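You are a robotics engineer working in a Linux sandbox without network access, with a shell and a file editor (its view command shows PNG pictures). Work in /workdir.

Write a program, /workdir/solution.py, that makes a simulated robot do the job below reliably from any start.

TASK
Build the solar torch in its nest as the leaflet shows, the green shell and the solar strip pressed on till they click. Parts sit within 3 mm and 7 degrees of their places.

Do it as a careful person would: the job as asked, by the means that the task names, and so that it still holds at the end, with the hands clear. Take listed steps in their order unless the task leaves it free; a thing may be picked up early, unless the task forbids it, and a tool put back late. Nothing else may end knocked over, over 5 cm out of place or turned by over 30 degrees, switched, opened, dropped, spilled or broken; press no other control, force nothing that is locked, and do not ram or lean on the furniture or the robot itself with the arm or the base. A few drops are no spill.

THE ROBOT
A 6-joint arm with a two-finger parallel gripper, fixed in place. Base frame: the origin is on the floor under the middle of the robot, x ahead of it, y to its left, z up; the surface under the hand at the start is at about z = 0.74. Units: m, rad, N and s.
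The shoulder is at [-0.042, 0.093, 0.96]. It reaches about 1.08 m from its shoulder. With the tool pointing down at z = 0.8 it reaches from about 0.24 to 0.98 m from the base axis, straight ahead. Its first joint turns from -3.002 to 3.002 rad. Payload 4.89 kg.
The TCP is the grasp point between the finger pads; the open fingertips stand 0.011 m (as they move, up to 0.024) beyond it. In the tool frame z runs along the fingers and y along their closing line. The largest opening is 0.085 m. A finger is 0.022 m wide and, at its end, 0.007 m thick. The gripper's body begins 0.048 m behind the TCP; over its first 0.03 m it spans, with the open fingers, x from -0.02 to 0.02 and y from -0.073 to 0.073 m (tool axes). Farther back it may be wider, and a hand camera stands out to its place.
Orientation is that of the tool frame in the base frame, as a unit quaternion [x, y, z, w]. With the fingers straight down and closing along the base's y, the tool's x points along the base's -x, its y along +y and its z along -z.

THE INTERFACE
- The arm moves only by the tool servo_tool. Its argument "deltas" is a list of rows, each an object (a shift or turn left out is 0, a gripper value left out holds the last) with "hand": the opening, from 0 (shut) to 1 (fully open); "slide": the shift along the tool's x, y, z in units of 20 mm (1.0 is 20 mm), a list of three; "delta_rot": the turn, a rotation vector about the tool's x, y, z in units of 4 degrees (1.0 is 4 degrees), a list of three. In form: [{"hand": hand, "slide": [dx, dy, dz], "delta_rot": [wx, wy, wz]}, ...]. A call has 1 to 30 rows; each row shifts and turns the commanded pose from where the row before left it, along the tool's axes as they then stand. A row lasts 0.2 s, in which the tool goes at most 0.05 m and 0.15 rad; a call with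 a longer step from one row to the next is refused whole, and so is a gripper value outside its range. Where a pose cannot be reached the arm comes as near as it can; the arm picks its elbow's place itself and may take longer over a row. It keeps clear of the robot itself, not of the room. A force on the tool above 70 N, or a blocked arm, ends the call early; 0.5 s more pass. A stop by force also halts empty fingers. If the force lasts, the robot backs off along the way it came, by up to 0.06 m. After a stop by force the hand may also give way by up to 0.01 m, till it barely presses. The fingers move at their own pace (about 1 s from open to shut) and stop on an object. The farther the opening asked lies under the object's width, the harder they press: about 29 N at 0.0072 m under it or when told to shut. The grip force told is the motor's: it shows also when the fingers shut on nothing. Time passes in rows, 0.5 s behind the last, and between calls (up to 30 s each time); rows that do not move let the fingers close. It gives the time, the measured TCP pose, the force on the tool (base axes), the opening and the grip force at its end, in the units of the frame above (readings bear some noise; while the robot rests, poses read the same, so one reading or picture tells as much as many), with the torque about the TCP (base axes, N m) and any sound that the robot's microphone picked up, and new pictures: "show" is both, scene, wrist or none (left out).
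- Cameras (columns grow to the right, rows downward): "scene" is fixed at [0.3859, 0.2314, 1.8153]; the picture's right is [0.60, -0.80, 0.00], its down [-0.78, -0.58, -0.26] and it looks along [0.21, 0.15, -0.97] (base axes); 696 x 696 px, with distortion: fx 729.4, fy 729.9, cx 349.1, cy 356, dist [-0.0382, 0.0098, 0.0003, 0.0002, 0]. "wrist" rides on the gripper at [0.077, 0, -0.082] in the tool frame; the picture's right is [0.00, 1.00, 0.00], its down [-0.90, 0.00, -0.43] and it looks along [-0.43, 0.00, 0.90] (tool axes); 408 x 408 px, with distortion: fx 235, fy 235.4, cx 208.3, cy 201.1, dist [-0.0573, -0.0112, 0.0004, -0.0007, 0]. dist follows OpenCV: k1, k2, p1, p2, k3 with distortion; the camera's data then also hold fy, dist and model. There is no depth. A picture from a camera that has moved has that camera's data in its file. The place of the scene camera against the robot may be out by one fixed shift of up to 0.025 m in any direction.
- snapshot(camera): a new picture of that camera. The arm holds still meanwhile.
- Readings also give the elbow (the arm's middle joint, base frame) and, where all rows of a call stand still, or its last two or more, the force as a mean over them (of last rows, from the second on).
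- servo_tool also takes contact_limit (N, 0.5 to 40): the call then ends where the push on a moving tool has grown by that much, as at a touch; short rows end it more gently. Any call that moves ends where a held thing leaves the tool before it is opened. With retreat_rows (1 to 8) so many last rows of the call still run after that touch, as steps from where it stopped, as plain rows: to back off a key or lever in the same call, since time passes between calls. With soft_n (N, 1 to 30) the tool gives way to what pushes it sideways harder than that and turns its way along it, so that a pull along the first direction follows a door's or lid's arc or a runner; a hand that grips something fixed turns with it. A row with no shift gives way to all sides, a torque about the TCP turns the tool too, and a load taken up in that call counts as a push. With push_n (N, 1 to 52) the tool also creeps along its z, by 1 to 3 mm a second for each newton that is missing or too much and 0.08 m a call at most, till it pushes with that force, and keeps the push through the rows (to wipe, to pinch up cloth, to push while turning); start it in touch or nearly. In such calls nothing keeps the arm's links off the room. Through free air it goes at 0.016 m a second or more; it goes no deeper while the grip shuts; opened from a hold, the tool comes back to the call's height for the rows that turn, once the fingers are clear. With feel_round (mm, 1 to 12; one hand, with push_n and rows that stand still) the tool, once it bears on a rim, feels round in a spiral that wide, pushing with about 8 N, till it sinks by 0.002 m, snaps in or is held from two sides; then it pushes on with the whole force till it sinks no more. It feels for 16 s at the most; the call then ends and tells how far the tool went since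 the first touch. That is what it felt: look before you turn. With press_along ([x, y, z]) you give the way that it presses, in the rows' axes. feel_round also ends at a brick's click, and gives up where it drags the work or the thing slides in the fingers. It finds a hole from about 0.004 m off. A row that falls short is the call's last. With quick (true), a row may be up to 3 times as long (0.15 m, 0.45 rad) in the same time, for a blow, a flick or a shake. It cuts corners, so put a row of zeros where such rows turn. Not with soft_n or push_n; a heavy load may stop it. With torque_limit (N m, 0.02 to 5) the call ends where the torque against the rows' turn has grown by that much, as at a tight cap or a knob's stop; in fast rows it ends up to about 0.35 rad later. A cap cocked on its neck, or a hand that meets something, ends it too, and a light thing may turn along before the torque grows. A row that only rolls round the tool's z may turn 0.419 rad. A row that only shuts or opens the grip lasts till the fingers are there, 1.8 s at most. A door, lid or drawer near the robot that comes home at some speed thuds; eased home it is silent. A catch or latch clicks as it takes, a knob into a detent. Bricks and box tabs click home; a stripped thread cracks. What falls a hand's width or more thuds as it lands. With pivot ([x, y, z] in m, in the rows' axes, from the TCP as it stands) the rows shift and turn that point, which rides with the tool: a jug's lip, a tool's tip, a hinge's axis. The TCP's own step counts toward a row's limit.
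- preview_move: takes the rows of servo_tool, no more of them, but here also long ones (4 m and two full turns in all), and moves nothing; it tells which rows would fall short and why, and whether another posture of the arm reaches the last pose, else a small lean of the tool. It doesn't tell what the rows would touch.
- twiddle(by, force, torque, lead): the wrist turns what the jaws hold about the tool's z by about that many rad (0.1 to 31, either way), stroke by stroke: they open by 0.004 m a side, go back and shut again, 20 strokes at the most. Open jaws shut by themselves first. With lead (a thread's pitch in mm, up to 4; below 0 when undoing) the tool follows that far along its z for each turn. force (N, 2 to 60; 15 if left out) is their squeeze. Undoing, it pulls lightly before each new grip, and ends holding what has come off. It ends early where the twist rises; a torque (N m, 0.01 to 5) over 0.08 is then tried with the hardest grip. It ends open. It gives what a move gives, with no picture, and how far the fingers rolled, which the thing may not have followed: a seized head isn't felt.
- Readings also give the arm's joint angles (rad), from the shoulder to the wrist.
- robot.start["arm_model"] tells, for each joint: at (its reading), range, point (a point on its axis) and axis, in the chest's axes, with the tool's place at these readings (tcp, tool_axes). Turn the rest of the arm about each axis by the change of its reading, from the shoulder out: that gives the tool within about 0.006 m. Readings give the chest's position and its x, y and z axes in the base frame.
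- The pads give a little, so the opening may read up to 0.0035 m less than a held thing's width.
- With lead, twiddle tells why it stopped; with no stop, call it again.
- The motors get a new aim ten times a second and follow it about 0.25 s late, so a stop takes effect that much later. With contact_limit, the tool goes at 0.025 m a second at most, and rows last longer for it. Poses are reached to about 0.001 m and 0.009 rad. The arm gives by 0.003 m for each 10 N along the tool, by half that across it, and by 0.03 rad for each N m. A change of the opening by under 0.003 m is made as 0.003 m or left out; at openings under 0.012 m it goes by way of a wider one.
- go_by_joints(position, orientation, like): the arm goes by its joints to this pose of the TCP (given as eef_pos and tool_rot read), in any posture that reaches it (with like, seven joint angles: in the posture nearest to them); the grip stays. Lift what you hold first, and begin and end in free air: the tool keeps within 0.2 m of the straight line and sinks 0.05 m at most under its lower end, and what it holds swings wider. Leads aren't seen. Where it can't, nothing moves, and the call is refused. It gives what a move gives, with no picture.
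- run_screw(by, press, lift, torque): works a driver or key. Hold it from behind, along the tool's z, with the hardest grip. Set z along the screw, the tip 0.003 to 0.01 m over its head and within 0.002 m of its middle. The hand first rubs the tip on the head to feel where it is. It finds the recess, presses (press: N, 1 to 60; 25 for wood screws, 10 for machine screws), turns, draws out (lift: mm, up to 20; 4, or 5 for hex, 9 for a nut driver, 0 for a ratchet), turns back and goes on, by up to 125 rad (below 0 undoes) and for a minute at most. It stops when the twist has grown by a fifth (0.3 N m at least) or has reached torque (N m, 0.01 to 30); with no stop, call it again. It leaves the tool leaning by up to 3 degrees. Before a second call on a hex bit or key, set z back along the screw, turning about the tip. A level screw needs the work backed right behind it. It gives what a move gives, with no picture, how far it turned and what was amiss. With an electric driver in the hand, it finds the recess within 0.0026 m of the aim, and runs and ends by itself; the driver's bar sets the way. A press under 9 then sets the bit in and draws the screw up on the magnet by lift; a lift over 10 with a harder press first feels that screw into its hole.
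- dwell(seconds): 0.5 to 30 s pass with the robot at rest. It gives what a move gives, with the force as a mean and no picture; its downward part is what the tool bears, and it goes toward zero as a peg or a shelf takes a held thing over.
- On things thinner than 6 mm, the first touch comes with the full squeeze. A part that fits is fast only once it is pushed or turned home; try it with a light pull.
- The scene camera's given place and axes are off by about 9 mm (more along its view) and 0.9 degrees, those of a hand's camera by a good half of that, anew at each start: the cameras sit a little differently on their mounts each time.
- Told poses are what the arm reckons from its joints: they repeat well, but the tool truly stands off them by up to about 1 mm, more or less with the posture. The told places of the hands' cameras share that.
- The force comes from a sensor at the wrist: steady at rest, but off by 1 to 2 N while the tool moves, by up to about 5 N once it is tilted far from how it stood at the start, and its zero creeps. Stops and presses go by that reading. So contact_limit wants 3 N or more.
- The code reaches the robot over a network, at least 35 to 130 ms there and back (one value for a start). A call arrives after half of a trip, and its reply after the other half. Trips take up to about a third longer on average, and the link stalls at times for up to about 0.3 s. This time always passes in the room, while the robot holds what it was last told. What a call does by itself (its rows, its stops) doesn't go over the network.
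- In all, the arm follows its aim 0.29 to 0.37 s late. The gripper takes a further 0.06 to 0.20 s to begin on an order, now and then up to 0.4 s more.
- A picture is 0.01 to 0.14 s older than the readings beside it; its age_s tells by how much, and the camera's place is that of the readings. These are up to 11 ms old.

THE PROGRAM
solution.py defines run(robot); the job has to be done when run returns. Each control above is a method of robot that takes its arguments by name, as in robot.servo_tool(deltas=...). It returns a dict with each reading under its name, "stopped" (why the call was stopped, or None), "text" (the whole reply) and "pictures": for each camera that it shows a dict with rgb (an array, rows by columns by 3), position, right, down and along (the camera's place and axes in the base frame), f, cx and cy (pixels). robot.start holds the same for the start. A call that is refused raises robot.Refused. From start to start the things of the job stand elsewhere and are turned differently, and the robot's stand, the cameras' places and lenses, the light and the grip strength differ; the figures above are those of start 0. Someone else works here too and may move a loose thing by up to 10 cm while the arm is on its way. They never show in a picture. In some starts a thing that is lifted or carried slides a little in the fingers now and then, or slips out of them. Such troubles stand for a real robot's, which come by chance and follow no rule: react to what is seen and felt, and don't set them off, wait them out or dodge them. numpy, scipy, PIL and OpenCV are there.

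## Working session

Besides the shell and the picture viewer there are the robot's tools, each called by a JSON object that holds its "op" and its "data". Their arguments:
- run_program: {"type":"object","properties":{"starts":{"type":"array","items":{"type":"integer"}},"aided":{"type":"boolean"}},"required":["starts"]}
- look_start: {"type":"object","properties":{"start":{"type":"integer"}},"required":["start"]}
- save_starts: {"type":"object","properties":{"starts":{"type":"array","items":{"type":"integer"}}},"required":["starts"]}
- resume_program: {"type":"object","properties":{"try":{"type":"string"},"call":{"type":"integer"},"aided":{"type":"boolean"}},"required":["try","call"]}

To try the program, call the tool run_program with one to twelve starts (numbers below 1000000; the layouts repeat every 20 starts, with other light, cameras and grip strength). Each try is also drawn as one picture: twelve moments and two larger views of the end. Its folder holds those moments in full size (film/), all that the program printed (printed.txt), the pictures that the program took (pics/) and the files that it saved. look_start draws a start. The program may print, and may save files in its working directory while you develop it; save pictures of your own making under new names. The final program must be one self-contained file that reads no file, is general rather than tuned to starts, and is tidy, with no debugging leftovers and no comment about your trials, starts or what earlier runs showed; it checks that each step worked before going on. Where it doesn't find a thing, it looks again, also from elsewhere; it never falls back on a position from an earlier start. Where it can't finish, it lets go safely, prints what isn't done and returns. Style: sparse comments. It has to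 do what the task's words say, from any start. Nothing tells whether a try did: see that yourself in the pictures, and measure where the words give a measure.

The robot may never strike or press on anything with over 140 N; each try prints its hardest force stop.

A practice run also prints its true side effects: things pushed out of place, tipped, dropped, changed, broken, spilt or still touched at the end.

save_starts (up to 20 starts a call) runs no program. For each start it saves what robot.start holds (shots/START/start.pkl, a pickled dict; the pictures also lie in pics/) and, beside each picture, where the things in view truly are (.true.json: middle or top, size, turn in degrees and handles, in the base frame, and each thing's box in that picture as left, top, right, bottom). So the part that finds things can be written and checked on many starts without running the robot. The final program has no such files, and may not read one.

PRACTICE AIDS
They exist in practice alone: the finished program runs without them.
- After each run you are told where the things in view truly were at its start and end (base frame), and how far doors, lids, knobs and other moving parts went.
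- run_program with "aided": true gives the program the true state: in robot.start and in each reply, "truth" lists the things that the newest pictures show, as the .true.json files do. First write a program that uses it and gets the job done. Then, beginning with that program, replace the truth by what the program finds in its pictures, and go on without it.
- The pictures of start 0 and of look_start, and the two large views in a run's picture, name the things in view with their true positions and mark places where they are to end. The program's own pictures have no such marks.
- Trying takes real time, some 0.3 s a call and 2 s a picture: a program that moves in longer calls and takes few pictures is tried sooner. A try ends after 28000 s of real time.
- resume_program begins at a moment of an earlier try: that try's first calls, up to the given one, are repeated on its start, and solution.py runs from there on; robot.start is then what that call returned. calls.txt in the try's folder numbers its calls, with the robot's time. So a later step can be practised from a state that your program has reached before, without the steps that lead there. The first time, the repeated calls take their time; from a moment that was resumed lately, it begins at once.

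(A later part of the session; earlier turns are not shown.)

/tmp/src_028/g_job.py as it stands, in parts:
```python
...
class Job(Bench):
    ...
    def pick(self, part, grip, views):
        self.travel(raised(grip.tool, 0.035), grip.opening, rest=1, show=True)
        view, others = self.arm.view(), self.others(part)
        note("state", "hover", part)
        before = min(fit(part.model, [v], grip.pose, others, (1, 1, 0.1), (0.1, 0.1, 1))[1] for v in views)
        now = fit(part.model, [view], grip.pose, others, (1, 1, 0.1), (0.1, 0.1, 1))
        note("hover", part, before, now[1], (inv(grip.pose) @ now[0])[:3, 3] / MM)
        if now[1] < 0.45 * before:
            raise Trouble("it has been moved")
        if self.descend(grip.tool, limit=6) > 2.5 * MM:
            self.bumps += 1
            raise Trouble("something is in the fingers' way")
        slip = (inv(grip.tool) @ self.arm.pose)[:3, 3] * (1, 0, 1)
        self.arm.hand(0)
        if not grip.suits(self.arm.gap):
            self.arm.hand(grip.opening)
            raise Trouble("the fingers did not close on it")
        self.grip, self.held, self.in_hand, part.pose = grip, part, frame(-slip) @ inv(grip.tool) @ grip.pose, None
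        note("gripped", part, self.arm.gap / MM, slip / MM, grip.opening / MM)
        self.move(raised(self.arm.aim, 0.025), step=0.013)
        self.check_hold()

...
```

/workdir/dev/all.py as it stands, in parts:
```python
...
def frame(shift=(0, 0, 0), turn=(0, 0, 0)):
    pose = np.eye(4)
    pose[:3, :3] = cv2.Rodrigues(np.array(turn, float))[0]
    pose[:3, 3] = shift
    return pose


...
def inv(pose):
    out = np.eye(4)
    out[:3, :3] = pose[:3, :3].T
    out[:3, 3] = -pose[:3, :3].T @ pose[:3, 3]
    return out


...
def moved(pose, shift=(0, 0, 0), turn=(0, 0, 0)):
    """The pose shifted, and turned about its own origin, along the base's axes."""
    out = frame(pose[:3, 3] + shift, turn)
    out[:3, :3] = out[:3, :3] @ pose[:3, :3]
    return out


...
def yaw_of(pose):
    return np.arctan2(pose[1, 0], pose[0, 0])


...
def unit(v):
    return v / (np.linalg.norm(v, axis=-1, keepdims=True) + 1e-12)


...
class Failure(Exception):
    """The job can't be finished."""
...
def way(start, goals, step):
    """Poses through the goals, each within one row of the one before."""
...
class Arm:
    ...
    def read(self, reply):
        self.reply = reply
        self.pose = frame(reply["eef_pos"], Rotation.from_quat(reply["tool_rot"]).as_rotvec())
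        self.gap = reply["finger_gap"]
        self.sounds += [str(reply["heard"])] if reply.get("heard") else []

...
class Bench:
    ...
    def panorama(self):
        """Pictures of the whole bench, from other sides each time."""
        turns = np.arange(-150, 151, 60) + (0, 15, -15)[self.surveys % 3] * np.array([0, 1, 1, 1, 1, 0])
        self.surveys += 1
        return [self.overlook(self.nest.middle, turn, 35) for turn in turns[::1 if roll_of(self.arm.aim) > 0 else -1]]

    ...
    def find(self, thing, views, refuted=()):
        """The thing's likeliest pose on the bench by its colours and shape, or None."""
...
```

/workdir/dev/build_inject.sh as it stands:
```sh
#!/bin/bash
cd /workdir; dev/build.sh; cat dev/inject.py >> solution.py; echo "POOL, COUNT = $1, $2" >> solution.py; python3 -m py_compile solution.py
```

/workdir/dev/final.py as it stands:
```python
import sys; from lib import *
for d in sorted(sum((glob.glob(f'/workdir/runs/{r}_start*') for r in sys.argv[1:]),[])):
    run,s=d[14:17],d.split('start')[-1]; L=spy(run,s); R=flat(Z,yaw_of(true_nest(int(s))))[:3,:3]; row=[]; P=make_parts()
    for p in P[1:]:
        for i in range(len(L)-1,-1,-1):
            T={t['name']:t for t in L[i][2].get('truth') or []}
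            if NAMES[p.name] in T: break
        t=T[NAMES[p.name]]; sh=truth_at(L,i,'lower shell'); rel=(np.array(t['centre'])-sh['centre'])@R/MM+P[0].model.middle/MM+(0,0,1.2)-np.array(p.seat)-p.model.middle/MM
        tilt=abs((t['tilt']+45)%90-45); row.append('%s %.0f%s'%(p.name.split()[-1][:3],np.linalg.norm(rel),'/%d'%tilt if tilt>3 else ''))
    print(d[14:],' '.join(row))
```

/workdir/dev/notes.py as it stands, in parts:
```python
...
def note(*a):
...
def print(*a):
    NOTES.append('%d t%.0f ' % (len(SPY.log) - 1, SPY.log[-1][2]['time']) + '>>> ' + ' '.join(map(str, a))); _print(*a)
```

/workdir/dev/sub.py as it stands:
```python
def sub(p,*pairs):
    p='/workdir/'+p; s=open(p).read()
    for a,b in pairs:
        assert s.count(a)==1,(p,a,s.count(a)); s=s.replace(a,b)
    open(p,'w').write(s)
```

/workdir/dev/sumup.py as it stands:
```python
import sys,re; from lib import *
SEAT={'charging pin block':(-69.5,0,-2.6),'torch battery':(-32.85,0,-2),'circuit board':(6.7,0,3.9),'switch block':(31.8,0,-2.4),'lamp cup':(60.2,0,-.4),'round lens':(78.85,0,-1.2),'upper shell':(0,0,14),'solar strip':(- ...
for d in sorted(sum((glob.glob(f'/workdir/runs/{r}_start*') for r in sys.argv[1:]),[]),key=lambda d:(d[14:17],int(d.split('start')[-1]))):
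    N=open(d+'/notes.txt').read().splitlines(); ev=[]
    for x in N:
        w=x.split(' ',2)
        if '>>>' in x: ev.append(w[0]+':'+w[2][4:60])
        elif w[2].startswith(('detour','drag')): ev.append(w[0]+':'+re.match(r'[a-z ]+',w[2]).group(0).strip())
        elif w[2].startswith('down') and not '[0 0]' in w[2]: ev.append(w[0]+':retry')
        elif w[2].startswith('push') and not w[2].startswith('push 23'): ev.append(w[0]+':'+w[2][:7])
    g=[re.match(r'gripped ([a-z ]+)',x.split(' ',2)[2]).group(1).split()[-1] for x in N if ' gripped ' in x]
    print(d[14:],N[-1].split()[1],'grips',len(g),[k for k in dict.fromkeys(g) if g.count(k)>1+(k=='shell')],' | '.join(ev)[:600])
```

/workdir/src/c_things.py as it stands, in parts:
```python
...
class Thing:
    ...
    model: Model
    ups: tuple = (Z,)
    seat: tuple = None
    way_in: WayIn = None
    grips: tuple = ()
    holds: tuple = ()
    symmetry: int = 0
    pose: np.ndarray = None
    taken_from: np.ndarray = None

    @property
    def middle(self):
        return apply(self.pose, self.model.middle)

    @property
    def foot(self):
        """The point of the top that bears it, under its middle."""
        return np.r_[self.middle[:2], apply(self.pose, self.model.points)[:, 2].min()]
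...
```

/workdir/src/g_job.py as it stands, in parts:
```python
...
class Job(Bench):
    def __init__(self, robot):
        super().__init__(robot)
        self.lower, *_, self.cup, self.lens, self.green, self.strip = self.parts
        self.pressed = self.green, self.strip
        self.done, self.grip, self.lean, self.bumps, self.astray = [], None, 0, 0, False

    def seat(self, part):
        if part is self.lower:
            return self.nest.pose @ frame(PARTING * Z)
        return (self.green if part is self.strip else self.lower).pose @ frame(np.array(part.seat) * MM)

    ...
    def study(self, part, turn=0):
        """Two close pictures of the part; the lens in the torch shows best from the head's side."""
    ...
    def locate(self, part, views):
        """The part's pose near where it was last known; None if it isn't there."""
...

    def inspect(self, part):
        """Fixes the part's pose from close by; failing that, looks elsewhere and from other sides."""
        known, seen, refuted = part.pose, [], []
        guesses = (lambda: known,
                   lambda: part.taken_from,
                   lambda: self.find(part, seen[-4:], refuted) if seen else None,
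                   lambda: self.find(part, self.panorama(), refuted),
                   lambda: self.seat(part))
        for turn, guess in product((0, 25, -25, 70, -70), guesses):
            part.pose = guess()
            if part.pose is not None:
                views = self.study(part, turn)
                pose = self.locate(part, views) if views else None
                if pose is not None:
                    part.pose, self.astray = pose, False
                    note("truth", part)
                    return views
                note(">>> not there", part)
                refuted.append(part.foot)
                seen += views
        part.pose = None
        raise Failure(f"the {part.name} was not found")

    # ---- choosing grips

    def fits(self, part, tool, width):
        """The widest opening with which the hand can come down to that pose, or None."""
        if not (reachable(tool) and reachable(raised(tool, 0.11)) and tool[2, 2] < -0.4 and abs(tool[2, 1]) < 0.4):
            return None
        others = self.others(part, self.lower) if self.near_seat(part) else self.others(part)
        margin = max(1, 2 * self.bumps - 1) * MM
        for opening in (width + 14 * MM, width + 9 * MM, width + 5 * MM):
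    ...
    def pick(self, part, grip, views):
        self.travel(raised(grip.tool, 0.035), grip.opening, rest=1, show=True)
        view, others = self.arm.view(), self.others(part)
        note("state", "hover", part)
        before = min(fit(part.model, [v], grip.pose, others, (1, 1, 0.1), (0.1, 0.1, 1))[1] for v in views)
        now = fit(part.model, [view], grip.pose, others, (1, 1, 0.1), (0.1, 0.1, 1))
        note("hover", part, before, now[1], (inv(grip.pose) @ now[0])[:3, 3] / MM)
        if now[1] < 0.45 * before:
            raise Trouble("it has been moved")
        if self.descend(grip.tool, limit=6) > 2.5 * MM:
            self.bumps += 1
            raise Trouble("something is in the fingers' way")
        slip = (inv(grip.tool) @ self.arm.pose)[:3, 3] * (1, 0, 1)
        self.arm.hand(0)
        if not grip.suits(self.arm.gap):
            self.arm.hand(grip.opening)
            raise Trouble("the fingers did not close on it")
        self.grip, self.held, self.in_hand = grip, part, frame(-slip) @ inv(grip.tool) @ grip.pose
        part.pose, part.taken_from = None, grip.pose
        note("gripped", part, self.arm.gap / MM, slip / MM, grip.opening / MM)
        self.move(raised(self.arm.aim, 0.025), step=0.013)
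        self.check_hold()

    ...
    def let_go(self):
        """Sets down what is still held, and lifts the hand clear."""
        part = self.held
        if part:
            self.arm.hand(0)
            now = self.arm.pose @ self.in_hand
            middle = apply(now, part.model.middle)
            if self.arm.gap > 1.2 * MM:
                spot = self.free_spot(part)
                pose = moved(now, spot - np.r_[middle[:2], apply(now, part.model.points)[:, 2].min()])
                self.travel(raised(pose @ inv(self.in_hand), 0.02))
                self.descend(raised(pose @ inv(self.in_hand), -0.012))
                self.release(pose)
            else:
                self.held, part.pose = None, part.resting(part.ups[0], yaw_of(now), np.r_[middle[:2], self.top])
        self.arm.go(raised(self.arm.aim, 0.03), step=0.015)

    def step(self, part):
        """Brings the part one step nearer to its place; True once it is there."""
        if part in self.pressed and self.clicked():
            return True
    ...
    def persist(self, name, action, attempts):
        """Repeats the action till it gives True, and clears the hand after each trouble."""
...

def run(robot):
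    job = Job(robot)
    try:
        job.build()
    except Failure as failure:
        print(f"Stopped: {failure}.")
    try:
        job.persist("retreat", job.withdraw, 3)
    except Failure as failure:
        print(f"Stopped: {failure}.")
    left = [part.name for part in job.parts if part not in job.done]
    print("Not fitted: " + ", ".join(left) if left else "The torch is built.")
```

```bash
cd /workdir/dev; export OMP_NUM_THREADS=1 OPENBLAS_NUM_THREADS=1; python3 sumup.py 029 | cut -c1-520; python3 final.py 029 | cut -c1-220; grep -n -E "strip" ../runs/029_start93/notes.txt | cut -c1-190 | head -24;  grep -n -E "switch" ../runs/029_start92/notes.txt | cut -c1-190 | head -24
```

```text
029_start88 t575 grips 10 ['battery'] 43:detour battery | 124:lens: INJECT lens left the tool | 165:solar strip: INJECT solar strip left the tool | 177:The torch is built.
029_start89 t656 grips 11 ['lens', 'strip'] 111:lens: INJECT lens left the tool | 116:not there lens | 166:solar strip: INJECT solar strip left the tool | 191:The torch is built.
029_start90 t735 grips 12 ['cup', 'lens', 'strip'] 95:lamp cup: INJECT lamp cup left the tool | 100:not there lamp cup | 102:not there lamp cup | 124:lens: it left the fingers | 180:solar strip: INJECT solar strip left the tool | 185:not there solar strip | 207:The torch is built.
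029_start91 t673 grips 13 ['block', 'cup', 'strip'] 29:detour pin block | 111:lamp cup: INJECT lamp cup left the tool | 116:detour lamp cup | 191:solar strip: INJECT solar strip left the tool | 216:The torch is built.
029_start92 t869 grips 11 ['cup', 'lens'] 58:not there circuit board | 82:switch: there is no way to take it | 85:not there switch | 87:not there switch | 118:lamp cup: INJECT lamp cup left the tool | 123:not there lamp cup | 125:not there lamp cup | 149:lens: INJECT lens left the tool | 154:not there lens | 216:The torch is built.
029_start93 t1564 grips 16 ['board', 'cup', 'lens'] 64:circuit board: stopped in row 11: the held thing left th | 106:lamp cup: INJECT lamp cup left the tool | 111:not there lamp cup | 113:not there lamp cup | 115:detour lamp cup | 165:lens: INJECT lens left the tool | 170:detour lens | 181:retry | 191:lens: stopped in row 2: the held thing left the tool; th | 242:solar strip: stopped in row 8: the held thing left the t | 247:not there solar strip | 249:not there solar strip | 258:not there solar strip | 260:not th
029_start94 t717 grips 13 ['battery', 'lens', 'strip'] 44:detour battery | 125:lens: INJECT lens left the tool | 179:solar strip: INJECT solar strip left the tool | 184:not there solar strip | 186:not there solar strip | 194:solar strip: stopped in row 5: the held thing left the t | 219:The torch is built.
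029_start95 t593 grips 11 ['block', 'strip'] 29:detour pin block | 124:lens: INJECT lens left the tool | 162:solar strip: INJECT solar strip left the tool | 187:The torch is built.
029_start96 t898 grips 13 ['lens', 'strip'] 110:lens: INJECT lens left the tool | 118:drag lens | 126:drag lens | 131:detour lens | 195:solar strip: INJECT solar strip left the tool | 200:not there solar strip | 207:solar strip: the fingers did not close on it | 214:drag solar strip | 219:detour solar strip | 253:The torch is built.
029_start97 t942 grips 16 ['shell', 'lens', 'strip'] 84:felt switch 0.211 [-3.60 -2.16 -0.11] stopped in row 7:  | 114:lens: INJECT lens left the tool | 119:detour lens | 132:detour lens | 152:lens: stopped in row 5: the held thing left the tool; th | 157:detour lens | 168:retry | 196:green shell: stopped in row 12: the held thing left the  | 231:solar strip: INJECT solar strip left the tool | 236:not there solar strip | 238:not there solar strip | 243:drag solar strip | 268:The torch is built.
029_start98 t608 grips 10 ['lens'] 46:battery: it has been moved | 50:not there battery | 120:lens: INJECT lens left the tool | 176:solar strip: INJECT solar strip left the tool | 188:The torch is built.
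029_start99 t716 grips 13 ['cup', 'lens'] 95:lamp cup: INJECT lamp cup left the tool | 100:not there lamp cup | 102:detour lamp cup | 139:lens: INJECT lens left the tool | 144:detour lens | 222:The torch is built.
029_start88 blo 1 bat 1 boa 1 swi 1 cup 1 len 1 she 1 str 2
029_start89 blo 1 bat 0 boa 1 swi 1 cup 1 len 1 she 0 str 2
029_start90 blo 1 bat 1 boa 2 swi 1 cup 2 len 2 she 1 str 3
029_start91 blo 2 bat 1 boa 1 swi 1 cup 1 len 1 she 1 str 2
029_start92 blo 2 bat 1 boa 1 swi 1 cup 1 len 1 she 1 str 2
029_start93 blo 1 bat 0 boa 1 swi 1 cup 2 len 1 she 1 str 265/24
029_start94 blo 1 bat 0 boa 1 swi 1 cup 0 len 1 she 1 str 2
029_start95 blo 2 bat 1 boa 1 swi 1 cup 2 len 1 she 2 str 3
029_start96 blo 1 bat 1 boa 2 swi 2 cup 1 len 1 she 1 str 2
029_start97 blo 1 bat 1 boa 1 swi 1 cup 1 len 1 she 1 str 2
029_start98 blo 1 bat 0 boa 1 swi 1 cup 1 len 2 she 1 str 2
029_start99 blo 1 bat 0 boa 1 swi 1 cup 0 len 1 she 0 str 2
194:236 t822 locate solar strip [[0.87 0.64]]
195:236 t822 truth solar strip err [0.394 -0.07 -0.09] yaw -0 tilt 0/0
196:236 t822 off seat solar strip [352.87 -33.72 -36.66] [-3.08 0.048 0.74]
197:238 t827 hover solar strip 0.781 0.90 [0.045 -0.03 -0.00]
198:240 t831 gripped solar strip 24.80 [-0.33 0.00 0.15] 39.00
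199:242 t835 >>> solar strip: stopped in row 8: the held thing left the tool; the commanded pose is now the measured one
200:247 t846 locate solar strip [[0.208 0.026]]
201:247 t846 >>> not there solar strip
202:249 t884 locate solar strip [[0.358 0.074]]
203:249 t884 >>> not there solar strip
204:249 t884 find solar strip []
205:256 t940 find solar strip []
207:258 t950 locate solar strip [[0.676 0.00] [0.383 0.071] [0.392 0.066] [0.383 0.065] [0.349 0.061]]
208:258 t950 >>> not there solar strip
209:260 t988 locate solar strip []
210:260 t988 >>> not there solar strip
211:262 t1025 locate solar strip [[0.419 0.00] [0.348 0.323]]
212:262 t1025 >>> not there solar strip
213:262 t1025 find solar strip []
214:269 t1082 find solar strip []
216:271 t1092 locate solar strip [[0.657 0.00] [0.488 0.111] [0.5 0.09] [0.499 0.071] [0.467 0.065]]
217:271 t1092 >>> not there solar strip
218:273 t1130 locate solar strip [[0.435 0.258] [0.435 0.258]]
219:273 t1130 >>> not there solar strip
11:11 t49 find switch [[0.183 0.139] [0.096 0.044] [0.168 0.03] [0.231 0.032]] err [-137.95 623.97 0.454] yaw -14 tilt 0/0
68:82 t313 locate switch [[0.147 0.187] [0.106 0.213] [0.551 0.144] [0.542 0.146] [0.551 0.144] [0.55 0.14]]
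69:82 t313 truth switch err [-77.28 628.45 -1.13] yaw -5 tilt 111/0
70:82 t313 off seat switch [-628.66 361.68 -43.47] [-94.92 -62.30 26.00]
71:82 t313 >>> switch: there is no way to take it
72:85 t350 locate switch [[0.034 0.168] [0.024 0.115] [0.033 0.103] [0.299 0.133] [0.389 0.108] [0.298 0.128] [0.376 0.109]]
73:85 t350 >>> not there switch
74:85 t350 find switch [[0.036 0.117] [0.142 0.013] [0.031 0.057] [0.01 0.034]] err [500.07 -363.87 -4.22] yaw 123 tilt 90/0
75:87 t385 locate switch [[0.03 0.243] [0.027 0.244] [0.056 0.259] [0.346 0.243] [0.343 0.237] [0.322 0.242] [0.321 0.242]]
76:87 t385 >>> not there switch
77:94 t441 find switch [[0.53 0.4] [0.074 0.052] [0.15 0.043] [0.174 0.042] [0.121 0.041] [0.035 0.051]] err [0.483 0.548 0.464] yaw -2 tilt 0/0
78:96 t460 locate switch [[0.589 0.507] [0.409 0.46] [0.249 0.414]]
79:96 t460 truth switch err [0.649 -0.31 0.439] yaw 0 tilt 0/0
80:96 t460 off seat switch [-54.55 94.13 -30.78] [-2.10 1.16 63.35]
81:98 t496 hover switch 0.529 0.673 [-0.35 0.447 -0.00]
82:100 t499 gripped switch 12.10 [-0.20 0.00 0.301] 26.00
83:102 t504 in hand switch 0.62 0.62
85:102 t504 truth switch err [0.366 0.289 1.18] yaw 1 tilt 2/2
86:104 t507 down switch [0 0] 1.12 1.03 [-0.08 -0.26 -1.13] False
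88:109 t518 locate switch [[0.619 0.292] [0.627 0.29] [0.616 0.292]]
89:109 t518 truth switch err [0.17 0.255 0.90] yaw 1 tilt 3/3
90:109 t518 off seat switch [-0.26 -0.32 0.00] [0.002 1.17 0.775]
144:171 t758 check switch 0.764
145:171 t758 off seat switch [-0.23 -0.08 0.00] [0.627 0.199 -0.44]
```

```bash
cd /workdir/dev; export OMP_NUM_THREADS=1 OPENBLAS_NUM_THREADS=1; python3 t_true.py 029/93/247 029/93/262 029/93/273 029/93/249;  python3 t_rank.py 029/93/247 029/93/262 | cut -c1-330
```

```text
029/93/247 solar strip merit 0.95 q 0.83 share 0.61 (array([ 0.12, -0.73,  0.23]), np.float64(-0.8207981642231346), np.float64(1.1771078558728618)) possible True propped True colour 0.24
029/93/262 solar strip merit 0.99 q 0.90 share 0.47 (array([-0.79,  0.18,  1.35]), np.float64(-0.7353312923594473), np.float64(-5.951487890169155)) possible True propped True colour 0.19
029/93/273 solar strip merit 0.90 q 0.78 share 0.62 (array([ 0.05, -0.52,  0.41]), np.float64(-0.9180063266209118), np.float64(0.5092580085374294)) possible True propped True colour 0.23
029/93/249 solar strip merit 1.02 q 0.91 share 0.58 (array([-0.17,  0.1 ,  0.88]), np.float64(-0.5296539860472365), np.float64(0.25047221832357636)) possible True propped True colour 0.24
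029/93/247 solar strip guess off [-84.  15. -23.] truth score ['10239 0.24']
  h 0 top 3541 at [-55. -31. -14.] []
  h 1 top 4041 at [-129.   27.   -6.] []
  h 2 top 5383 at [-38.   6.   2.] []
  h 3 top 5403 at [-38.   2.  10.] []
  h 4 top 6025 at [-38.   2.  18.] []
  h 5 top 5886 at [-38.  -2.  26.] []
  h 6 top 5949 at [-38.  -6.  34.] []
  h 7 top 5464 at [-38. -19.  42.] []
  kept ['42/57', '51/45', '46/25', '60/71', '39/32', '40/49', '42/38', '52/76', '46/17', '60/60', '42/70', '60/74', '52/50', '42/27', '47/31', '51/73', '51/82', '60/66', '132/112', '42/14', '61/27', '42/21', '63/133', '64/25', '40/37', '122/114', '61/10', '64/71', '58/42', '64/54', '127/119', '54/72', '40/74', '65/21', '63/25', 
  fit 40/16 -> 40/12 q 0.22 polish 0.37 True True near [53, 0, 100, 100, 82, 100, 100, 100, 100, 93, 87, 82]
  fit 42/14 -> 43/15 q 0.19 polish 0.27 True False near [53, 0, 100, 100, 82, 100, 100, 100, 100, 93, 87, 82]
029/93/262 solar strip guess off [91. -3. -4.] truth score ['11819 0.19']
  h 0 top 5284 at [ 62. -32. -14.] []
  h 1 top 5652 at [ 46. -32.  -6.] []
  h 2 top 5144 at [ 66. -36.   2.] []
  h 3 top 4820 at [ 62. -36.  10.] []
  h 4 top 4737 at [ 62. -36.  18.] []
  h 5 top 4949 at [ 50. -40.  26.] []
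  h 6 top 4787 at [ 46. -16.  34.] []
  h 7 top 4582 at [ 46. -16.  42.] []
  kept ['57/82', '80/85', '69/85', '68/84', '73/101', '59/38', '66/81', '57/101', '64/19', '64/101', '69/79', '70/100', '64/11', '64/26', '71/39', '65/83', '85/99', '64/36', '50/18', '65/90', '75/83', '55/21', '64/90', '65/86', '72/79', '81/90', '55/25', '50/24', '72/145', '64/104', '59/50', '71/107', '64/38', '106/11', '102/24'
  fit 50/18 -> 50/20 q 0.28 polish 0.35 True False near [100, 0, 100, 100, 100, 100, 100, 100, 100, 100, 100, 100]
  fit 48/30 -> 50/25 q 0.18 polish 0.22 True True near [100, 0, 100, 100, 100, 100, 100, 100, 100, 100, 100, 100]
```

View /tmp/see.png

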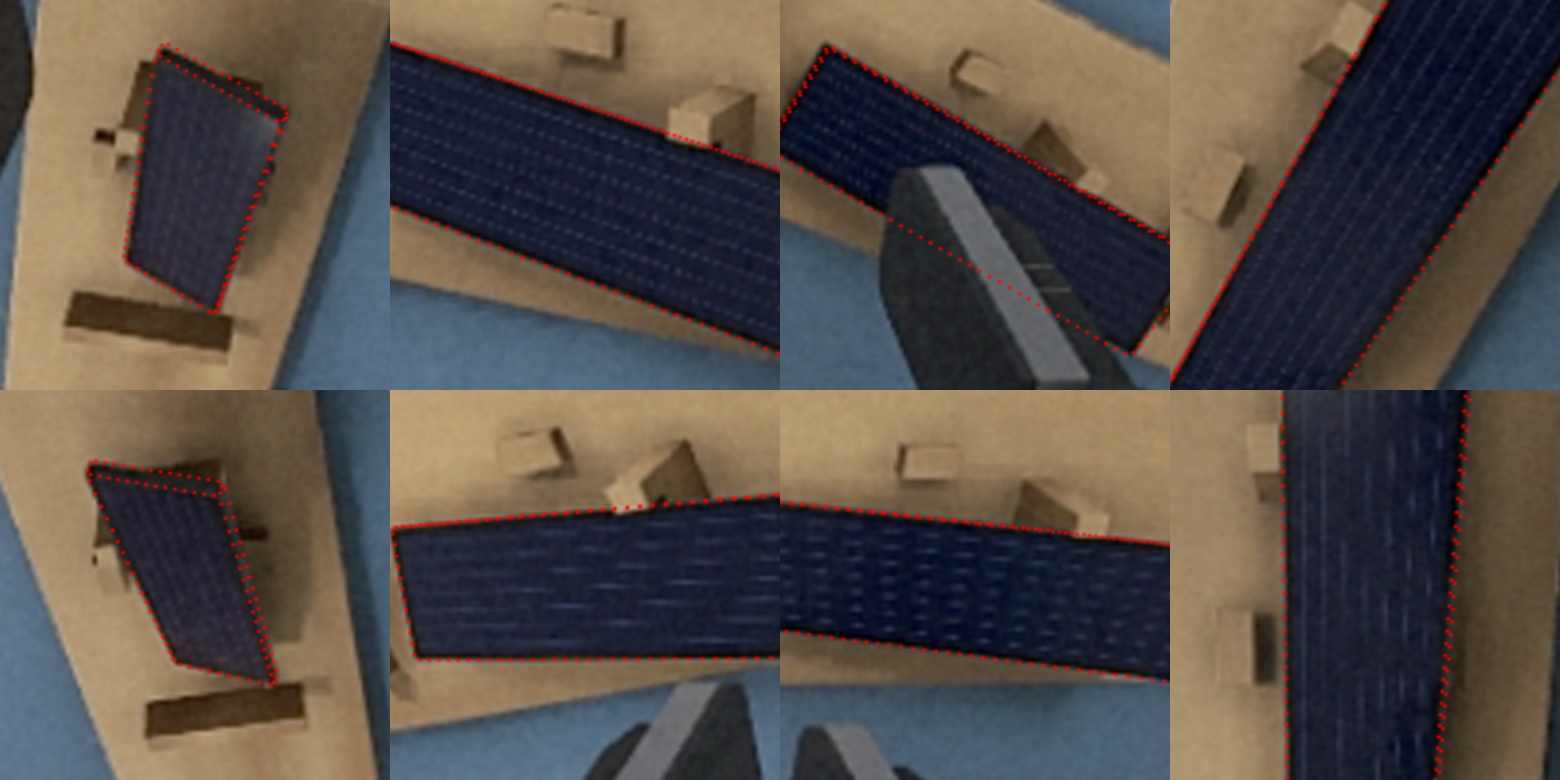

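```bash
cd /workdir/dev; python3 - <<'E'
import sys; sys.path.insert(0,'/workdir/dev')
from sub import sub
sub('src/c_things.py',("    taken_from: np.ndarray = None\n",""))
s=open('/workdir/src/g_job.py').read()
a=s.index('    def inspect(self, part):'); b=s.index('    # ---- choosing grips')
s=s[:a]+'''    def guesses(self, part, known, seen, refuted):
        """Where to look for a part: at the known places, round about them, all over the bench, and in its seat."""
        yield from known
        if seen:
            yield self.find(part, seen[-2 * len(known):], refuted)
        yield self.find(part, self.panorama(), refuted)
        yield self.seat(part)

    def inspect(self, part):
        """Fixes the part's pose from close by; failing that, looks elsewhere and from other sides."""
        known, refuted = [part.pose, *self.trail], []
        for turn in (0, 25, -25, 70, -70):
            seen = []
            for part.pose in (pose for pose in self.guesses(part, known, seen, refuted) if pose is not None):
                views = self.study(part, turn)
                pose = self.locate(part, views) if views else None
                if pose is not None:
                    part.pose, self.astray, self.trail = pose, False, []
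                    note("truth", part)
                    return views
                note(">>> not there", part)
                refuted.append(part.foot)
                seen += views
        part.pose = None
        raise Failure(f"the {part.name} was not found")

'''+s[b:]
open('/workdir/src/g_job.py','w').write(s)
sub('src/g_job.py',
("seen[-2 * len(known):]","seen"),
("        self.grip, self.held, self.in_hand = grip, part, frame(-slip) @ inv(grip.tool) @ grip.pose\n        part.pose, part.taken_from = None, grip.pose\n",
"        self.grip, self.held, self.in_hand, part.pose = grip, part, frame(-slip) @ inv(grip.tool) @ grip.pose, None\n"),
("        self.done, self.grip, self.lean, self.bumps, self.astray = [], None, 0, 0, False\n",
"        self.done, self.trail, self.grip, self.lean, self.bumps, self.astray = [], [], None, 0, 0, False\n"),
("""yaw_of(now), np.r_[middle[:2], self.top])
""","""yaw_of(now), np.r_[middle[:2], self.top])
                # A drop is felt late, so the part may lie anywhere back along its way.
                back = (self.grip.pose - now)[:3, 3] * (1, 1, 0)
                self.trail = [moved(part.pose, d * unit(back)) for d in (0.07, 0.14) if d < np.linalg.norm(back) - 0.03]
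                self.trail.append(self.grip.pose)
"""))
E
cat build_resume.sh resume.py; grep -n -E "strip" ../runs/029_start96/notes.txt | cut -c1-190 | tail -32;  grep -n -E "strip" ../runs/028_start80/notes.txt | cut -c1-190 | head -32
```

```text
#!/bin/bash
cd /workdir; dev/build.sh; cat dev/resume.py >> solution.py; echo "FROM = '$1', $2" >> solution.py


def _continue(robot):
    import pickle, glob
    L = pickle.load(open(f'/workdir/runs/{FROM[0]}/log.pkl', 'rb'))
    st = [x for x in pickle.load(open(f'/workdir/runs/{FROM[0]}/states.pkl', 'rb')) if x['at'] == FROM[1]][-1]
    robot.start['pictures'] = dict(wrist=L[0][2]['pictures']['wrist'], scene=None)
    j = Job(robot); j.arm.mount = st['mount']; j.top = st['top']; j.bounds = st['bounds']
    j.walls.model = corner(j.bounds[0][0] / MM, j.bounds[1][1] / MM)
    for t in [j.nest, j.rack, j.leaflet, j.walls, *j.parts]: t.pose = st['poses'][t.name]
    by = {p.name: p for p in j.parts}; j.done = [by[n] for n in st['done']]; j.lean = 3
    try: j.install(by[st['part']])
    except Failure as f: print(f)
    j.withdraw()
_run = _continue
159:195 t675 >>> solar strip: INJECT solar strip left the tool
160:200 t686 locate solar strip [[0.162 0.027] [0.198 0.122] [0.187 0.11] [0.205 0.086]]
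161:200 t686 >>> not there solar strip
162:202 t724 locate solar strip [[0.265 0.00] [0.659 0.72] [0.104 0.517] [0.178 0.321]]
163:202 t724 truth solar strip err [-0.25 0.481 -4.01] yaw 180 tilt 0/10
164:202 t724 off seat solar strip [349.74 -95.43 -61.28] [2.98 -0.16 18.43]
165:204 t732 hover solar strip 0.726 0.559 [0.141 -0.19 -0.00]
166:207 t738 >>> solar strip: the fingers did not close on it
167:211 t749 locate solar strip [[0.594 0.494] [0.355 0.31] [0.594 0.305]]
168:211 t749 truth solar strip err [-0.45 0.059 0.335] yaw 1 tilt 90/90
169:211 t749 off seat solar strip [351.76 -98.51 -51.08] [92.38 14.32 14.75]
170:214 t786 drag solar strip [-25.00 -43.30 0.00] 0 [0.278 0.147 -0.63]
171:219 t801 locate solar strip [[0.85 0.713] [0.85 0.537] [0.418 0.593]]
172:219 t801 truth solar strip err [0.305 0.298 0.093] yaw -179 tilt 180/180
173:219 t801 off seat solar strip [355.45 -110.24 -62.96] [-174.89 -28.13 -0.65]
174:219 t801 detour solar strip [0.632 -0.31 -0.70] 0.025 [0.96 0.00 0.287]
175:222 t821 hover solar strip 0.83 0.749 [-0.15 0.132 -0.02]
176:224 t825 gripped solar strip 24.80 [0.029 -0.00 -1.15] 39.00
177:226 t833 in hand solar strip 0.81 0.81
179:226 t833 truth solar strip err [0.466 -0.64 -0.49] yaw 180 tilt 73/73
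180:228 t836 down solar strip [0 0] 0.95 -2.50 [-1.07 0.426 -0.03] True
181:233 t852 locate solar strip [[0.92 0.693] [0.244 0.675] [0.085 0.381]]
182:233 t852 truth solar strip err [0.6 0.481 0.214] yaw -0 tilt 0/0
183:233 t852 off seat solar strip [45.81 -167.79 -64.73] [3.07 0.382 -0.27]
184:235 t859 hover solar strip 0.90 0.91 [0.383 0.576 -0.00]
185:237 t864 gripped solar strip 24.80 [0.106 0.00 0.362] 39.00
186:239 t868 in hand solar strip 0.81 0.81
188:239 t868 truth solar strip err [-0.03 -0.73 -0.73] yaw 179 tilt 3/3
189:241 t870 down solar strip [0 0] 0.109 -0.10 [-0.18 0.185 -0.12] False
191:246 t882 locate solar strip [[0.86 0.593]]
192:246 t882 truth solar strip err [0.737 0.362 -0.69] yaw -179 tilt 3/3
193:246 t882 off seat solar strip [0.761 -0.70 0.00] [0.001 1.11 0.191]
152:180 t600 locate solar strip [[0.91 0.622]]
153:180 t600 truth solar strip err [1.30 -0.11 -0.26] yaw -0 tilt 0/0
154:180 t600 off seat solar strip [358.22 -39.93 -36.58] [-3.00 -0.09 -0.41]
155:182 t606 hover solar strip 0.87 0.90 [-0.13 0.164 -0.01]
156:184 t610 gripped solar strip 24.80 [-0.15 0.00 -0.62] 39.00
157:187 t617 >>> solar strip: INJECT solar strip left the tool
159:192 t630 locate solar strip [[0.632 0.521] [0.625 0.516]]
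160:192 t630 truth solar strip err [-1.49 1.55 7.23] yaw -177 tilt 18/1
161:192 t630 off seat solar strip [7.95 -4.69 6.75] [10.53 11.59 3.28]
162:194 t665 hover solar strip 0.549 0.491 [0.487 -0.56 0.239]
163:197 t671 >>> solar strip: the fingers did not close on it
165:201 t682 locate solar strip [[0.5 0.555] [0.87 0.584] [0.87 0.584] [0.87 0.584] [0.87 0.584]]
166:201 t682 truth solar strip err [1.05 -0.25 0.777] yaw -0 tilt 3/1
167:201 t682 off seat solar strip [6.63 4.78 0.00] [-0.04 0.363 5.60]
168:203 t717 hover solar strip 0.86 0.796 [0.356 0.174 -0.01]
169:206 t723 >>> solar strip: the fingers did not close on it
171:210 t734 locate solar strip [[0.88 0.187]]
172:210 t734 truth solar strip err [0.92 1.45 -1.87] yaw -1 tilt 3/3
173:210 t734 off seat solar strip [6.18 11.69 0.00] [-0.00 -0.38 5.49]
174:210 t734 >>> solar strip: there is no way to take it
176:213 t748 locate solar strip [[0.88 0.176]]
177:213 t748 truth solar strip err [0.93 1.15 -1.76] yaw -1 tilt 3/3
178:213 t748 off seat solar strip [6.22 11.32 0.00] [-0.00 -0.59 5.42]
179:216 t760 drag solar strip [25.00 43.30 0.00] 0 [-0.15 0.606 1.35]
180:221 t774 locate solar strip [[0.383 0.049] [0.331 0.024] [0.427 0.15] [0.529 0.116]]
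181:221 t774 >>> not there solar strip
182:221 t774 find solar strip []
183:228 t830 find solar strip []
185:230 t840 locate solar strip [[0.651 0.00] [0.35 0.102] [0.351 0.095] [0.312 0.088]]
186:230 t840 >>> not there solar strip
187:232 t877 locate solar strip [[0.395 0.053] [0.499 0.031] [0.483 0.038] [0.526 0.121] [0.545 0.089] [0.543 0.089] [0.417 0.106]]
188:232 t877 >>> not there solar strip
```

```bash
cd /workdir/dev; python3 - <<'E'
import sys; sys.path.insert(0,'/workdir/dev')
from sub import sub
s=open('/workdir/src/g_job.py').read()
a=s.index('def run(robot):')
s=s[:a]+'''def run(robot):
    job = Job(robot)
    for stage in (job.build, lambda: job.persist("retreat", job.withdraw, 3)):
        try:
            stage()
        except Exception as error:
            print(f"Stopped: {error}.")
            note(__import__("traceback").format_exc() if not isinstance(error, Failure) else "")
    left = [part.name for part in job.parts if part not in job.done]
    print("Not fitted: " + ", ".join(left) if left else "The torch is built.")
'''
open('/workdir/src/g_job.py','w').write(s)
E
./build_inject.sh '["lower shell","pin block","battery","circuit board","switch","lamp cup","lens","green shell","solar strip"]' 3
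```

```text
(no output)
```

{"op": "run_program", "data": {"starts": [100,101,102,103,104,105,106,107,108,109,110,111], "aided": true}}

```text
start 100: the program ran to its end; ended at 881 s after 248 calls; force stops 0; side effects: none; picture: runs/030_start100/film.png
truly, at the start (base frame, m): lower shell middle [0.568, 0.514, 0.75], turned -34.0 degrees; charging pin block middle [0.792, 0.212, 0.751], turned 149.0 degrees; torch battery middle [0.726, 0.336, 0.751], turned 118.0 degrees; circuit board middle [0.721, 0.454, 0.747], turned 61.0 degrees; switch block middle [0.661, 0.409, 0.75], turned -132.0 degrees; lamp cup middle [0.743, 0.173, 0.771], turned -135.0 degrees; round lens middle [0.699, 0.218, 0.771], turned -45.0 degrees; upper shell middle [0.506, 0.736, 0.754], turned 87.0 degrees; solar strip middle [0.818, 0.103, 0.76], turned -45.0 degrees
truly, at the end (base frame, m): lower shell middle [0.599, 0.372, 0.767], turned -45.0 degrees; upper shell middle [0.6, 0.373, 0.794], turned -45.0 degrees; solar strip middle [0.592, 0.382, 0.798], turned -46.0 degrees; leaflet middle [0.867, 0.519, 0.873], turned -44.0 degrees
lower shell: INJECT lower shell left the tool
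lens: INJECT lens left the tool
lens: it has been moved
green shell: INJECT green shell left the tool
The torch is built.

start 101: the program ran to its end; ended at 910 s after 241 calls; force stops 0; side effects: none; picture: runs/030_start101/film.png
truly, at the start (base frame, m): lower shell middle [0.534, 0.526, 0.75], turned -58.0 degrees; charging pin block middle [0.756, 0.413, 0.751], turned -110.0 degrees; torch battery middle [0.724, 0.119, 0.751], turned 115.0 degrees; circuit board middle [0.827, 0.283, 0.747], turned -18.0 degrees; switch block middle [0.603, 0.304, 0.75], turned 65.0 degrees; lamp cup middle [0.814, 0.173, 0.771], turned -135.0 degrees; round lens middle [0.769, 0.218, 0.771], turned -45.0 degrees; upper shell middle [0.485, 0.351, 0.754], turned -63.0 degrees; solar strip middle [0.882, 0.105, 0.76], turned -45.0 degrees
truly, at the end (base frame, m): lower shell middle [0.67, 0.372, 0.767], turned -45.0 degrees; upper shell middle [0.671, 0.373, 0.794], turned -45.0 degrees; solar strip middle [0.663, 0.381, 0.798], turned 135.0 degrees; leaflet middle [0.87, 0.576, 0.873], turned -44.0 degrees
pin block: INJECT pin block left the tool
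green shell: INJECT green shell left the tool
solar strip: INJECT solar strip left the tool
solar strip: stopped in row 7: the held thing left the tool; the commanded pose is now the measured one
The torch is built.

start 102: the program ran to its end; ended at 1129 s after 284 calls; force stops 0; side effects: none; picture: runs/030_start102/film.png
truly, at the start (base frame, m): lower shell middle [0.792, 0.124, 0.75], turned -97.0 degrees; charging pin block middle [0.981, -0.454, 0.751], turned 26.0 degrees; torch battery middle [0.591, -0.171, 0.751], turned 116.0 degrees; circuit board middle [0.691, -0.362, 0.747], turned 46.0 degrees; switch block middle [0.595, 0.229, 0.75], turned -175.0 degrees; lamp cup middle [0.748, -0.353, 0.771], turned 180.0 degrees; round lens middle [0.748, -0.29, 0.771], turned -90.0 degrees; upper shell middle [0.905, 0.048, 0.754], turned -100.0 degrees; solar strip middle [0.748, -0.45, 0.76], turned -90.0 degrees
truly, at the end (base frame, m): lower shell middle [0.787, -0.11, 0.767], turned -90.0 degrees; upper shell middle [0.787, -0.11, 0.794], turned -90.0 degrees; solar strip middle [0.787, -0.099, 0.798], turned -90.0 degrees; leaflet middle [1.07, -0.119, 0.873], turned -88.0 degrees
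pin block: INJECT pin block left the tool
battery: INJECT battery left the tool
green shell: INJECT green shell left the tool
The torch is built.

start 103: the program ran to its end; ended at 1994 s after 360 calls; force stops 0; side effects: none; picture: runs/030_start103/film.png
truly, at the start (base frame, m): lower shell middle [0.474, 0.016, 0.75], turned -110.0 degrees; charging pin block middle [0.462, -0.249, 0.751], turned -111.0 degrees; torch battery middle [0.688, -0.457, 0.751], turned 161.0 degrees; circuit board middle [0.51, -0.269, 0.747], turned -7.0 degrees; switch block middle [0.747, 0.033, 0.75], turned -23.0 degrees; lamp cup middle [0.548, -0.503, 0.771], turned 180.0 degrees; round lens middle [0.548, -0.44, 0.771], turned -90.0 degrees; upper shell middle [0.637, 0.004, 0.754], turned -59.0 degrees; solar strip middle [0.548, -0.595, 0.76], turned -83.0 degrees
truly, at the end (base frame, m): lower shell middle [0.588, -0.261, 0.767], turned -91.0 degrees; upper shell middle [0.587, -0.261, 0.794], turned -91.0 degrees; solar strip middle [0.56, -0.359, 0.749], turned -49.0 degrees; leaflet middle [0.869, -0.275, 0.873], turned -86.0 degrees
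circuit board: INJECT circuit board left the tool
switch: INJECT switch left the tool
solar strip: INJECT solar strip left the tool
solar strip: there is no way to take it
solar strip: there is no way to take it
solar strip: there is no way to take it
solar strip: there is no way to take it
solar strip: there is no way to take it
solar strip: there is no way to take it
solar strip: there is no way to take it
solar strip: there is no way to take it
solar strip: there is no way to take it
solar strip: there is no way to take it
solar strip: there is no way to take it
solar strip: there is no way to take it
solar strip: there is no way to take it
solar strip: there is no way to take it
solar strip: there is no way to take it
solar strip: there is no way to take it
solar strip: there is no way to take it
Stopped: no success with the solar strip.
Not fitted: solar strip

start 104: the program ran to its end; ended at 851 s after 233 calls; force stops 0; side effects: none; picture: runs/030_start104/film.png
truly, at the start (base frame, m): lower shell middle [0.419, 0.311, 0.75], turned -70.0 degrees; charging pin block middle [0.837, 0.241, 0.751], turned 138.0 degrees; torch battery middle [0.719, 0.371, 0.751], turned 109.0 degrees; circuit board middle [0.861, 0.166, 0.747], turned 73.0 degrees; switch block middle [0.604, 0.218, 0.75], turned -23.0 degrees; lamp cup middle [0.849, 0.067, 0.771], turned -135.0 degrees; round lens middle [0.805, 0.112, 0.771], turned -45.0 degrees; upper shell middle [0.541, 0.531, 0.754], turned -61.0 degrees; solar strip middle [0.918, -0.001, 0.76], turned -45.0 degrees
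truly, at the end (base frame, m): lower shell middle [0.705, 0.267, 0.767], turned -45.0 degrees; upper shell middle [0.705, 0.267, 0.794], turned -45.0 degrees; solar strip middle [0.697, 0.276, 0.798], turned -45.0 degrees; leaflet middle [0.974, 0.385, 0.873], turned -42.0 degrees
pin block: INJECT pin block left the tool
green shell: INJECT green shell left the tool
solar strip: INJECT solar strip left the tool
The torch is built.

start 105: the program ran to its end; ended at 688 s after 204 calls; force stops 0; side effects: none; picture: runs/030_start105/film.png
truly, at the start (base frame, m): lower shell middle [0.329, 0.386, 0.75], turned -40.0 degrees; charging pin block middle [0.616, 0.17, 0.751], turned 100.0 degrees; torch battery middle [0.813, 0.196, 0.751], turned 46.0 degrees; circuit board middle [0.685, -0.041, 0.747], turned -136.0 degrees; switch block middle [0.452, 0.379, 0.75], turned 103.0 degrees; lamp cup middle [0.743, 0.103, 0.771], turned -135.0 degrees; round lens middle [0.699, 0.147, 0.771], turned -45.0 degrees; upper shell middle [0.493, 0.519, 0.754], turned -67.0 degrees; solar strip middle [0.811, 0.038, 0.76], turned -40.0 degrees
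truly, at the end (base frame, m): lower shell middle [0.601, 0.303, 0.767], turned -45.0 degrees; upper shell middle [0.6, 0.303, 0.794], turned -45.0 degrees; solar strip middle [0.592, 0.311, 0.798], turned -45.0 degrees; leaflet middle [0.851, 0.413, 0.873], turned -52.0 degrees
pin block: INJECT pin block left the tool
lens: INJECT lens left the tool
green shell: INJECT green shell left the tool
The torch is built.

start 106: the program ran to its end; ended at 943 s after 294 calls; force stops 0; side effects: none; picture: runs/030_start106/film.png
truly, at the start (base frame, m): lower shell middle [0.493, 0.413, 0.75], turned -26.0 degrees; charging pin block middle [0.931, 0.147, 0.751], turned 132.0 degrees; torch battery middle [0.678, -0.078, 0.751], turned 45.0 degrees; circuit board middle [1.036, 0.073, 0.747], turned -54.0 degrees; switch block middle [0.533, 0.224, 0.75], turned 136.0 degrees; lamp cup middle [0.814, 0.032, 0.771], turned -135.0 degrees; round lens middle [0.769, 0.077, 0.771], turned -45.0 degrees; upper shell middle [0.787, 0.24, 0.754], turned 140.0 degrees; solar strip middle [0.885, -0.04, 0.76], turned -44.0 degrees
truly, at the end (base frame, m): lower shell middle [0.671, 0.232, 0.767], turned -45.0 degrees; upper shell middle [0.67, 0.231, 0.794], turned -45.0 degrees; solar strip middle [0.662, 0.239, 0.798], turned -45.0 degrees; leaflet middle [0.865, 0.436, 0.873], turned -46.0 degrees
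pin block: INJECT pin block left the tool
pin block: stopped in row 30: the held thing left the tool; the commanded pose is now the measured one
switch: INJECT switch left the tool
lens: INJECT lens left the tool
The torch is built.

start 107: the program ran to its end; ended at 699 s after 206 calls; force stops 0; side effects: none; picture: runs/030_start107/film.png
truly, at the start (base frame, m): lower shell middle [0.105, 0.532, 0.75], turned -19.0 degrees; charging pin block middle [0.498, 0.431, 0.751], turned 134.0 degrees; torch battery middle [0.538, 0.7, 0.751], turned 104.0 degrees; circuit board middle [0.432, 0.72, 0.747], turned -179.0 degrees; switch block middle [0.157, 0.649, 0.75], turned 139.0 degrees; lamp cup middle [0.503, 0.548, 0.771], turned -90.0 degrees; round lens middle [0.44, 0.548, 0.771], turned 0.0 degrees; upper shell middle [-0.101, 0.62, 0.754], turned -87.0 degrees; solar strip middle [0.6, 0.548, 0.76], turned 0.0 degrees; leaflet middle [0.236, 0.885, 0.873], turned 0.0 degrees
truly, at the end (base frame, m): lower shell middle [0.261, 0.587, 0.767], turned 0.0 degrees; upper shell middle [0.261, 0.588, 0.794], turned 0.0 degrees; solar strip middle [0.249, 0.588, 0.798], turned 0.0 degrees; leaflet middle [0.236, 0.885, 0.873], turned 0.0 degrees
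lower shell: INJECT lower shell left the tool
circuit board: INJECT circuit board left the tool
lens: INJECT lens left the tool
The torch is built.

start 108: the program ran to its end; ended at 945 s after 284 calls; force stops 0; side effects: none; picture: runs/030_start108/film.png
truly, at the start (base frame, m): lower shell middle [0.453, 0.362, 0.75], turned -69.0 degrees; charging pin block middle [0.649, 0.409, 0.751], turned -91.0 degrees; torch battery middle [0.996, 0.23, 0.751], turned 6.0 degrees; circuit board middle [0.943, -0.056, 0.747], turned 124.0 degrees; switch block middle [0.727, 0.168, 0.75], turned 10.0 degrees; lamp cup middle [0.779, 0.067, 0.771], turned -135.0 degrees; round lens middle [0.734, 0.112, 0.771], turned -45.0 degrees; upper shell middle [0.52, 0.477, 0.754], turned -36.0 degrees; solar strip middle [0.847, -0.001, 0.76], turned -45.0 degrees
truly, at the end (base frame, m): upper shell middle [0.636, 0.267, 0.794], turned -45.0 degrees; solar strip middle [0.628, 0.275, 0.798], turned -45.0 degrees; leaflet middle [0.847, 0.46, 0.873], turned -47.0 degrees
lower shell: INJECT lower shell left the tool
pin block: INJECT pin block left the tool
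circuit board: it has been moved
solar strip: INJECT solar strip left the tool
The torch is built.

start 109: the program ran to its end; ended at 819 s after 232 calls; force stops 0; side effects: none; picture: runs/030_start109/film.png
truly, at the start (base frame, m): lower shell middle [0.449, 0.372, 0.75], turned -56.0 degrees; charging pin block middle [0.81, 0.24, 0.751], turned 105.0 degrees; torch battery middle [0.614, -0.073, 0.751], turned -107.0 degrees; circuit board middle [0.55, 0.152, 0.747], turned -55.0 degrees; switch block middle [0.689, 0.424, 0.75], turned 170.0 degrees; lamp cup middle [0.743, 0.103, 0.771], turned -135.0 degrees; round lens middle [0.699, 0.147, 0.771], turned -45.0 degrees; upper shell middle [0.396, 0.646, 0.754], turned -72.0 degrees; solar strip middle [0.808, 0.03, 0.76], turned -45.0 degrees
truly, at the end (base frame, m): lower shell middle [0.599, 0.302, 0.767], turned -45.0 degrees; upper shell middle [0.6, 0.303, 0.794], turned -45.0 degrees; solar strip middle [0.592, 0.311, 0.798], turned -45.0 degrees; leaflet middle [0.787, 0.525, 0.873], turned -43.0 degrees
pin block: INJECT pin block left the tool
switch: INJECT switch left the tool
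green shell: INJECT green shell left the tool
The torch is built.

start 110: the program ran to its end; ended at 1211 s after 291 calls; force stops 0; side effects: none; picture: runs/030_start110/film.png
truly, at the start (base frame, m): lower shell middle [0.515, 0.247, 0.75], turned -33.0 degrees; charging pin block middle [0.917, 0.084, 0.751], turned -47.0 degrees; torch battery middle [0.823, 0.122, 0.751], turned 160.0 degrees; circuit board middle [0.77, 0.24, 0.747], turned -28.0 degrees; switch block middle [0.631, 0.12, 0.75], turned 63.0 degrees; lamp cup middle [0.814, 0.032, 0.771], turned -135.0 degrees; round lens middle [0.769, 0.077, 0.771], turned -45.0 degrees; upper shell middle [0.649, 0.381, 0.754], turned 127.0 degrees; solar strip middle [0.879, -0.034, 0.76], turned -42.0 degrees
truly, at the end (base frame, m): upper shell middle [0.671, 0.232, 0.794], turned -45.0 degrees; solar strip middle [0.663, 0.24, 0.798], turned -45.0 degrees; leaflet middle [0.845, 0.469, 0.873], turned -47.0 degrees
pin block: INJECT pin block left the tool
lens: INJECT lens left the tool
solar strip: INJECT solar strip left the tool
solar strip: the fingers did not close on it
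solar strip: the fingers did not close on it
solar strip: stopped in row 11: the held thing left the tool; the commanded pose is now the measured one
The torch is built.

start 111: the program ran to its end; ended at 844 s after 260 calls; force stops 0; side effects: none; picture: runs/030_start111/film.png
truly, at the start (base frame, m): lower shell middle [0.45, 0.548, 0.75], turned -51.0 degrees; charging pin block middle [0.99, 0.118, 0.751], turned 139.0 degrees; torch battery middle [0.6, 0.255, 0.751], turned -6.0 degrees; circuit board middle [0.785, -0.009, 0.747], turned 77.0 degrees; switch block middle [0.434, 0.456, 0.75], turned 119.0 degrees; lamp cup middle [0.779, 0.138, 0.771], turned -135.0 degrees; round lens middle [0.734, 0.183, 0.771], turned -45.0 degrees; upper shell middle [0.513, 0.705, 0.754], turned -32.0 degrees; solar strip middle [0.85, 0.065, 0.76], turned -41.0 degrees; leaflet middle [0.749, 0.465, 0.873], turned -44.0 degrees
truly, at the end (base frame, m): lower shell middle [0.636, 0.338, 0.767], turned -44.0 degrees; upper shell middle [0.636, 0.339, 0.794], turned -44.0 degrees; solar strip middle [0.628, 0.347, 0.798], turned -44.0 degrees; leaflet middle [0.749, 0.465, 0.873], turned -44.0 degrees
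pin block: INJECT pin block left the tool
switch: INJECT switch left the tool
lens: INJECT lens left the tool
The torch is built.
```

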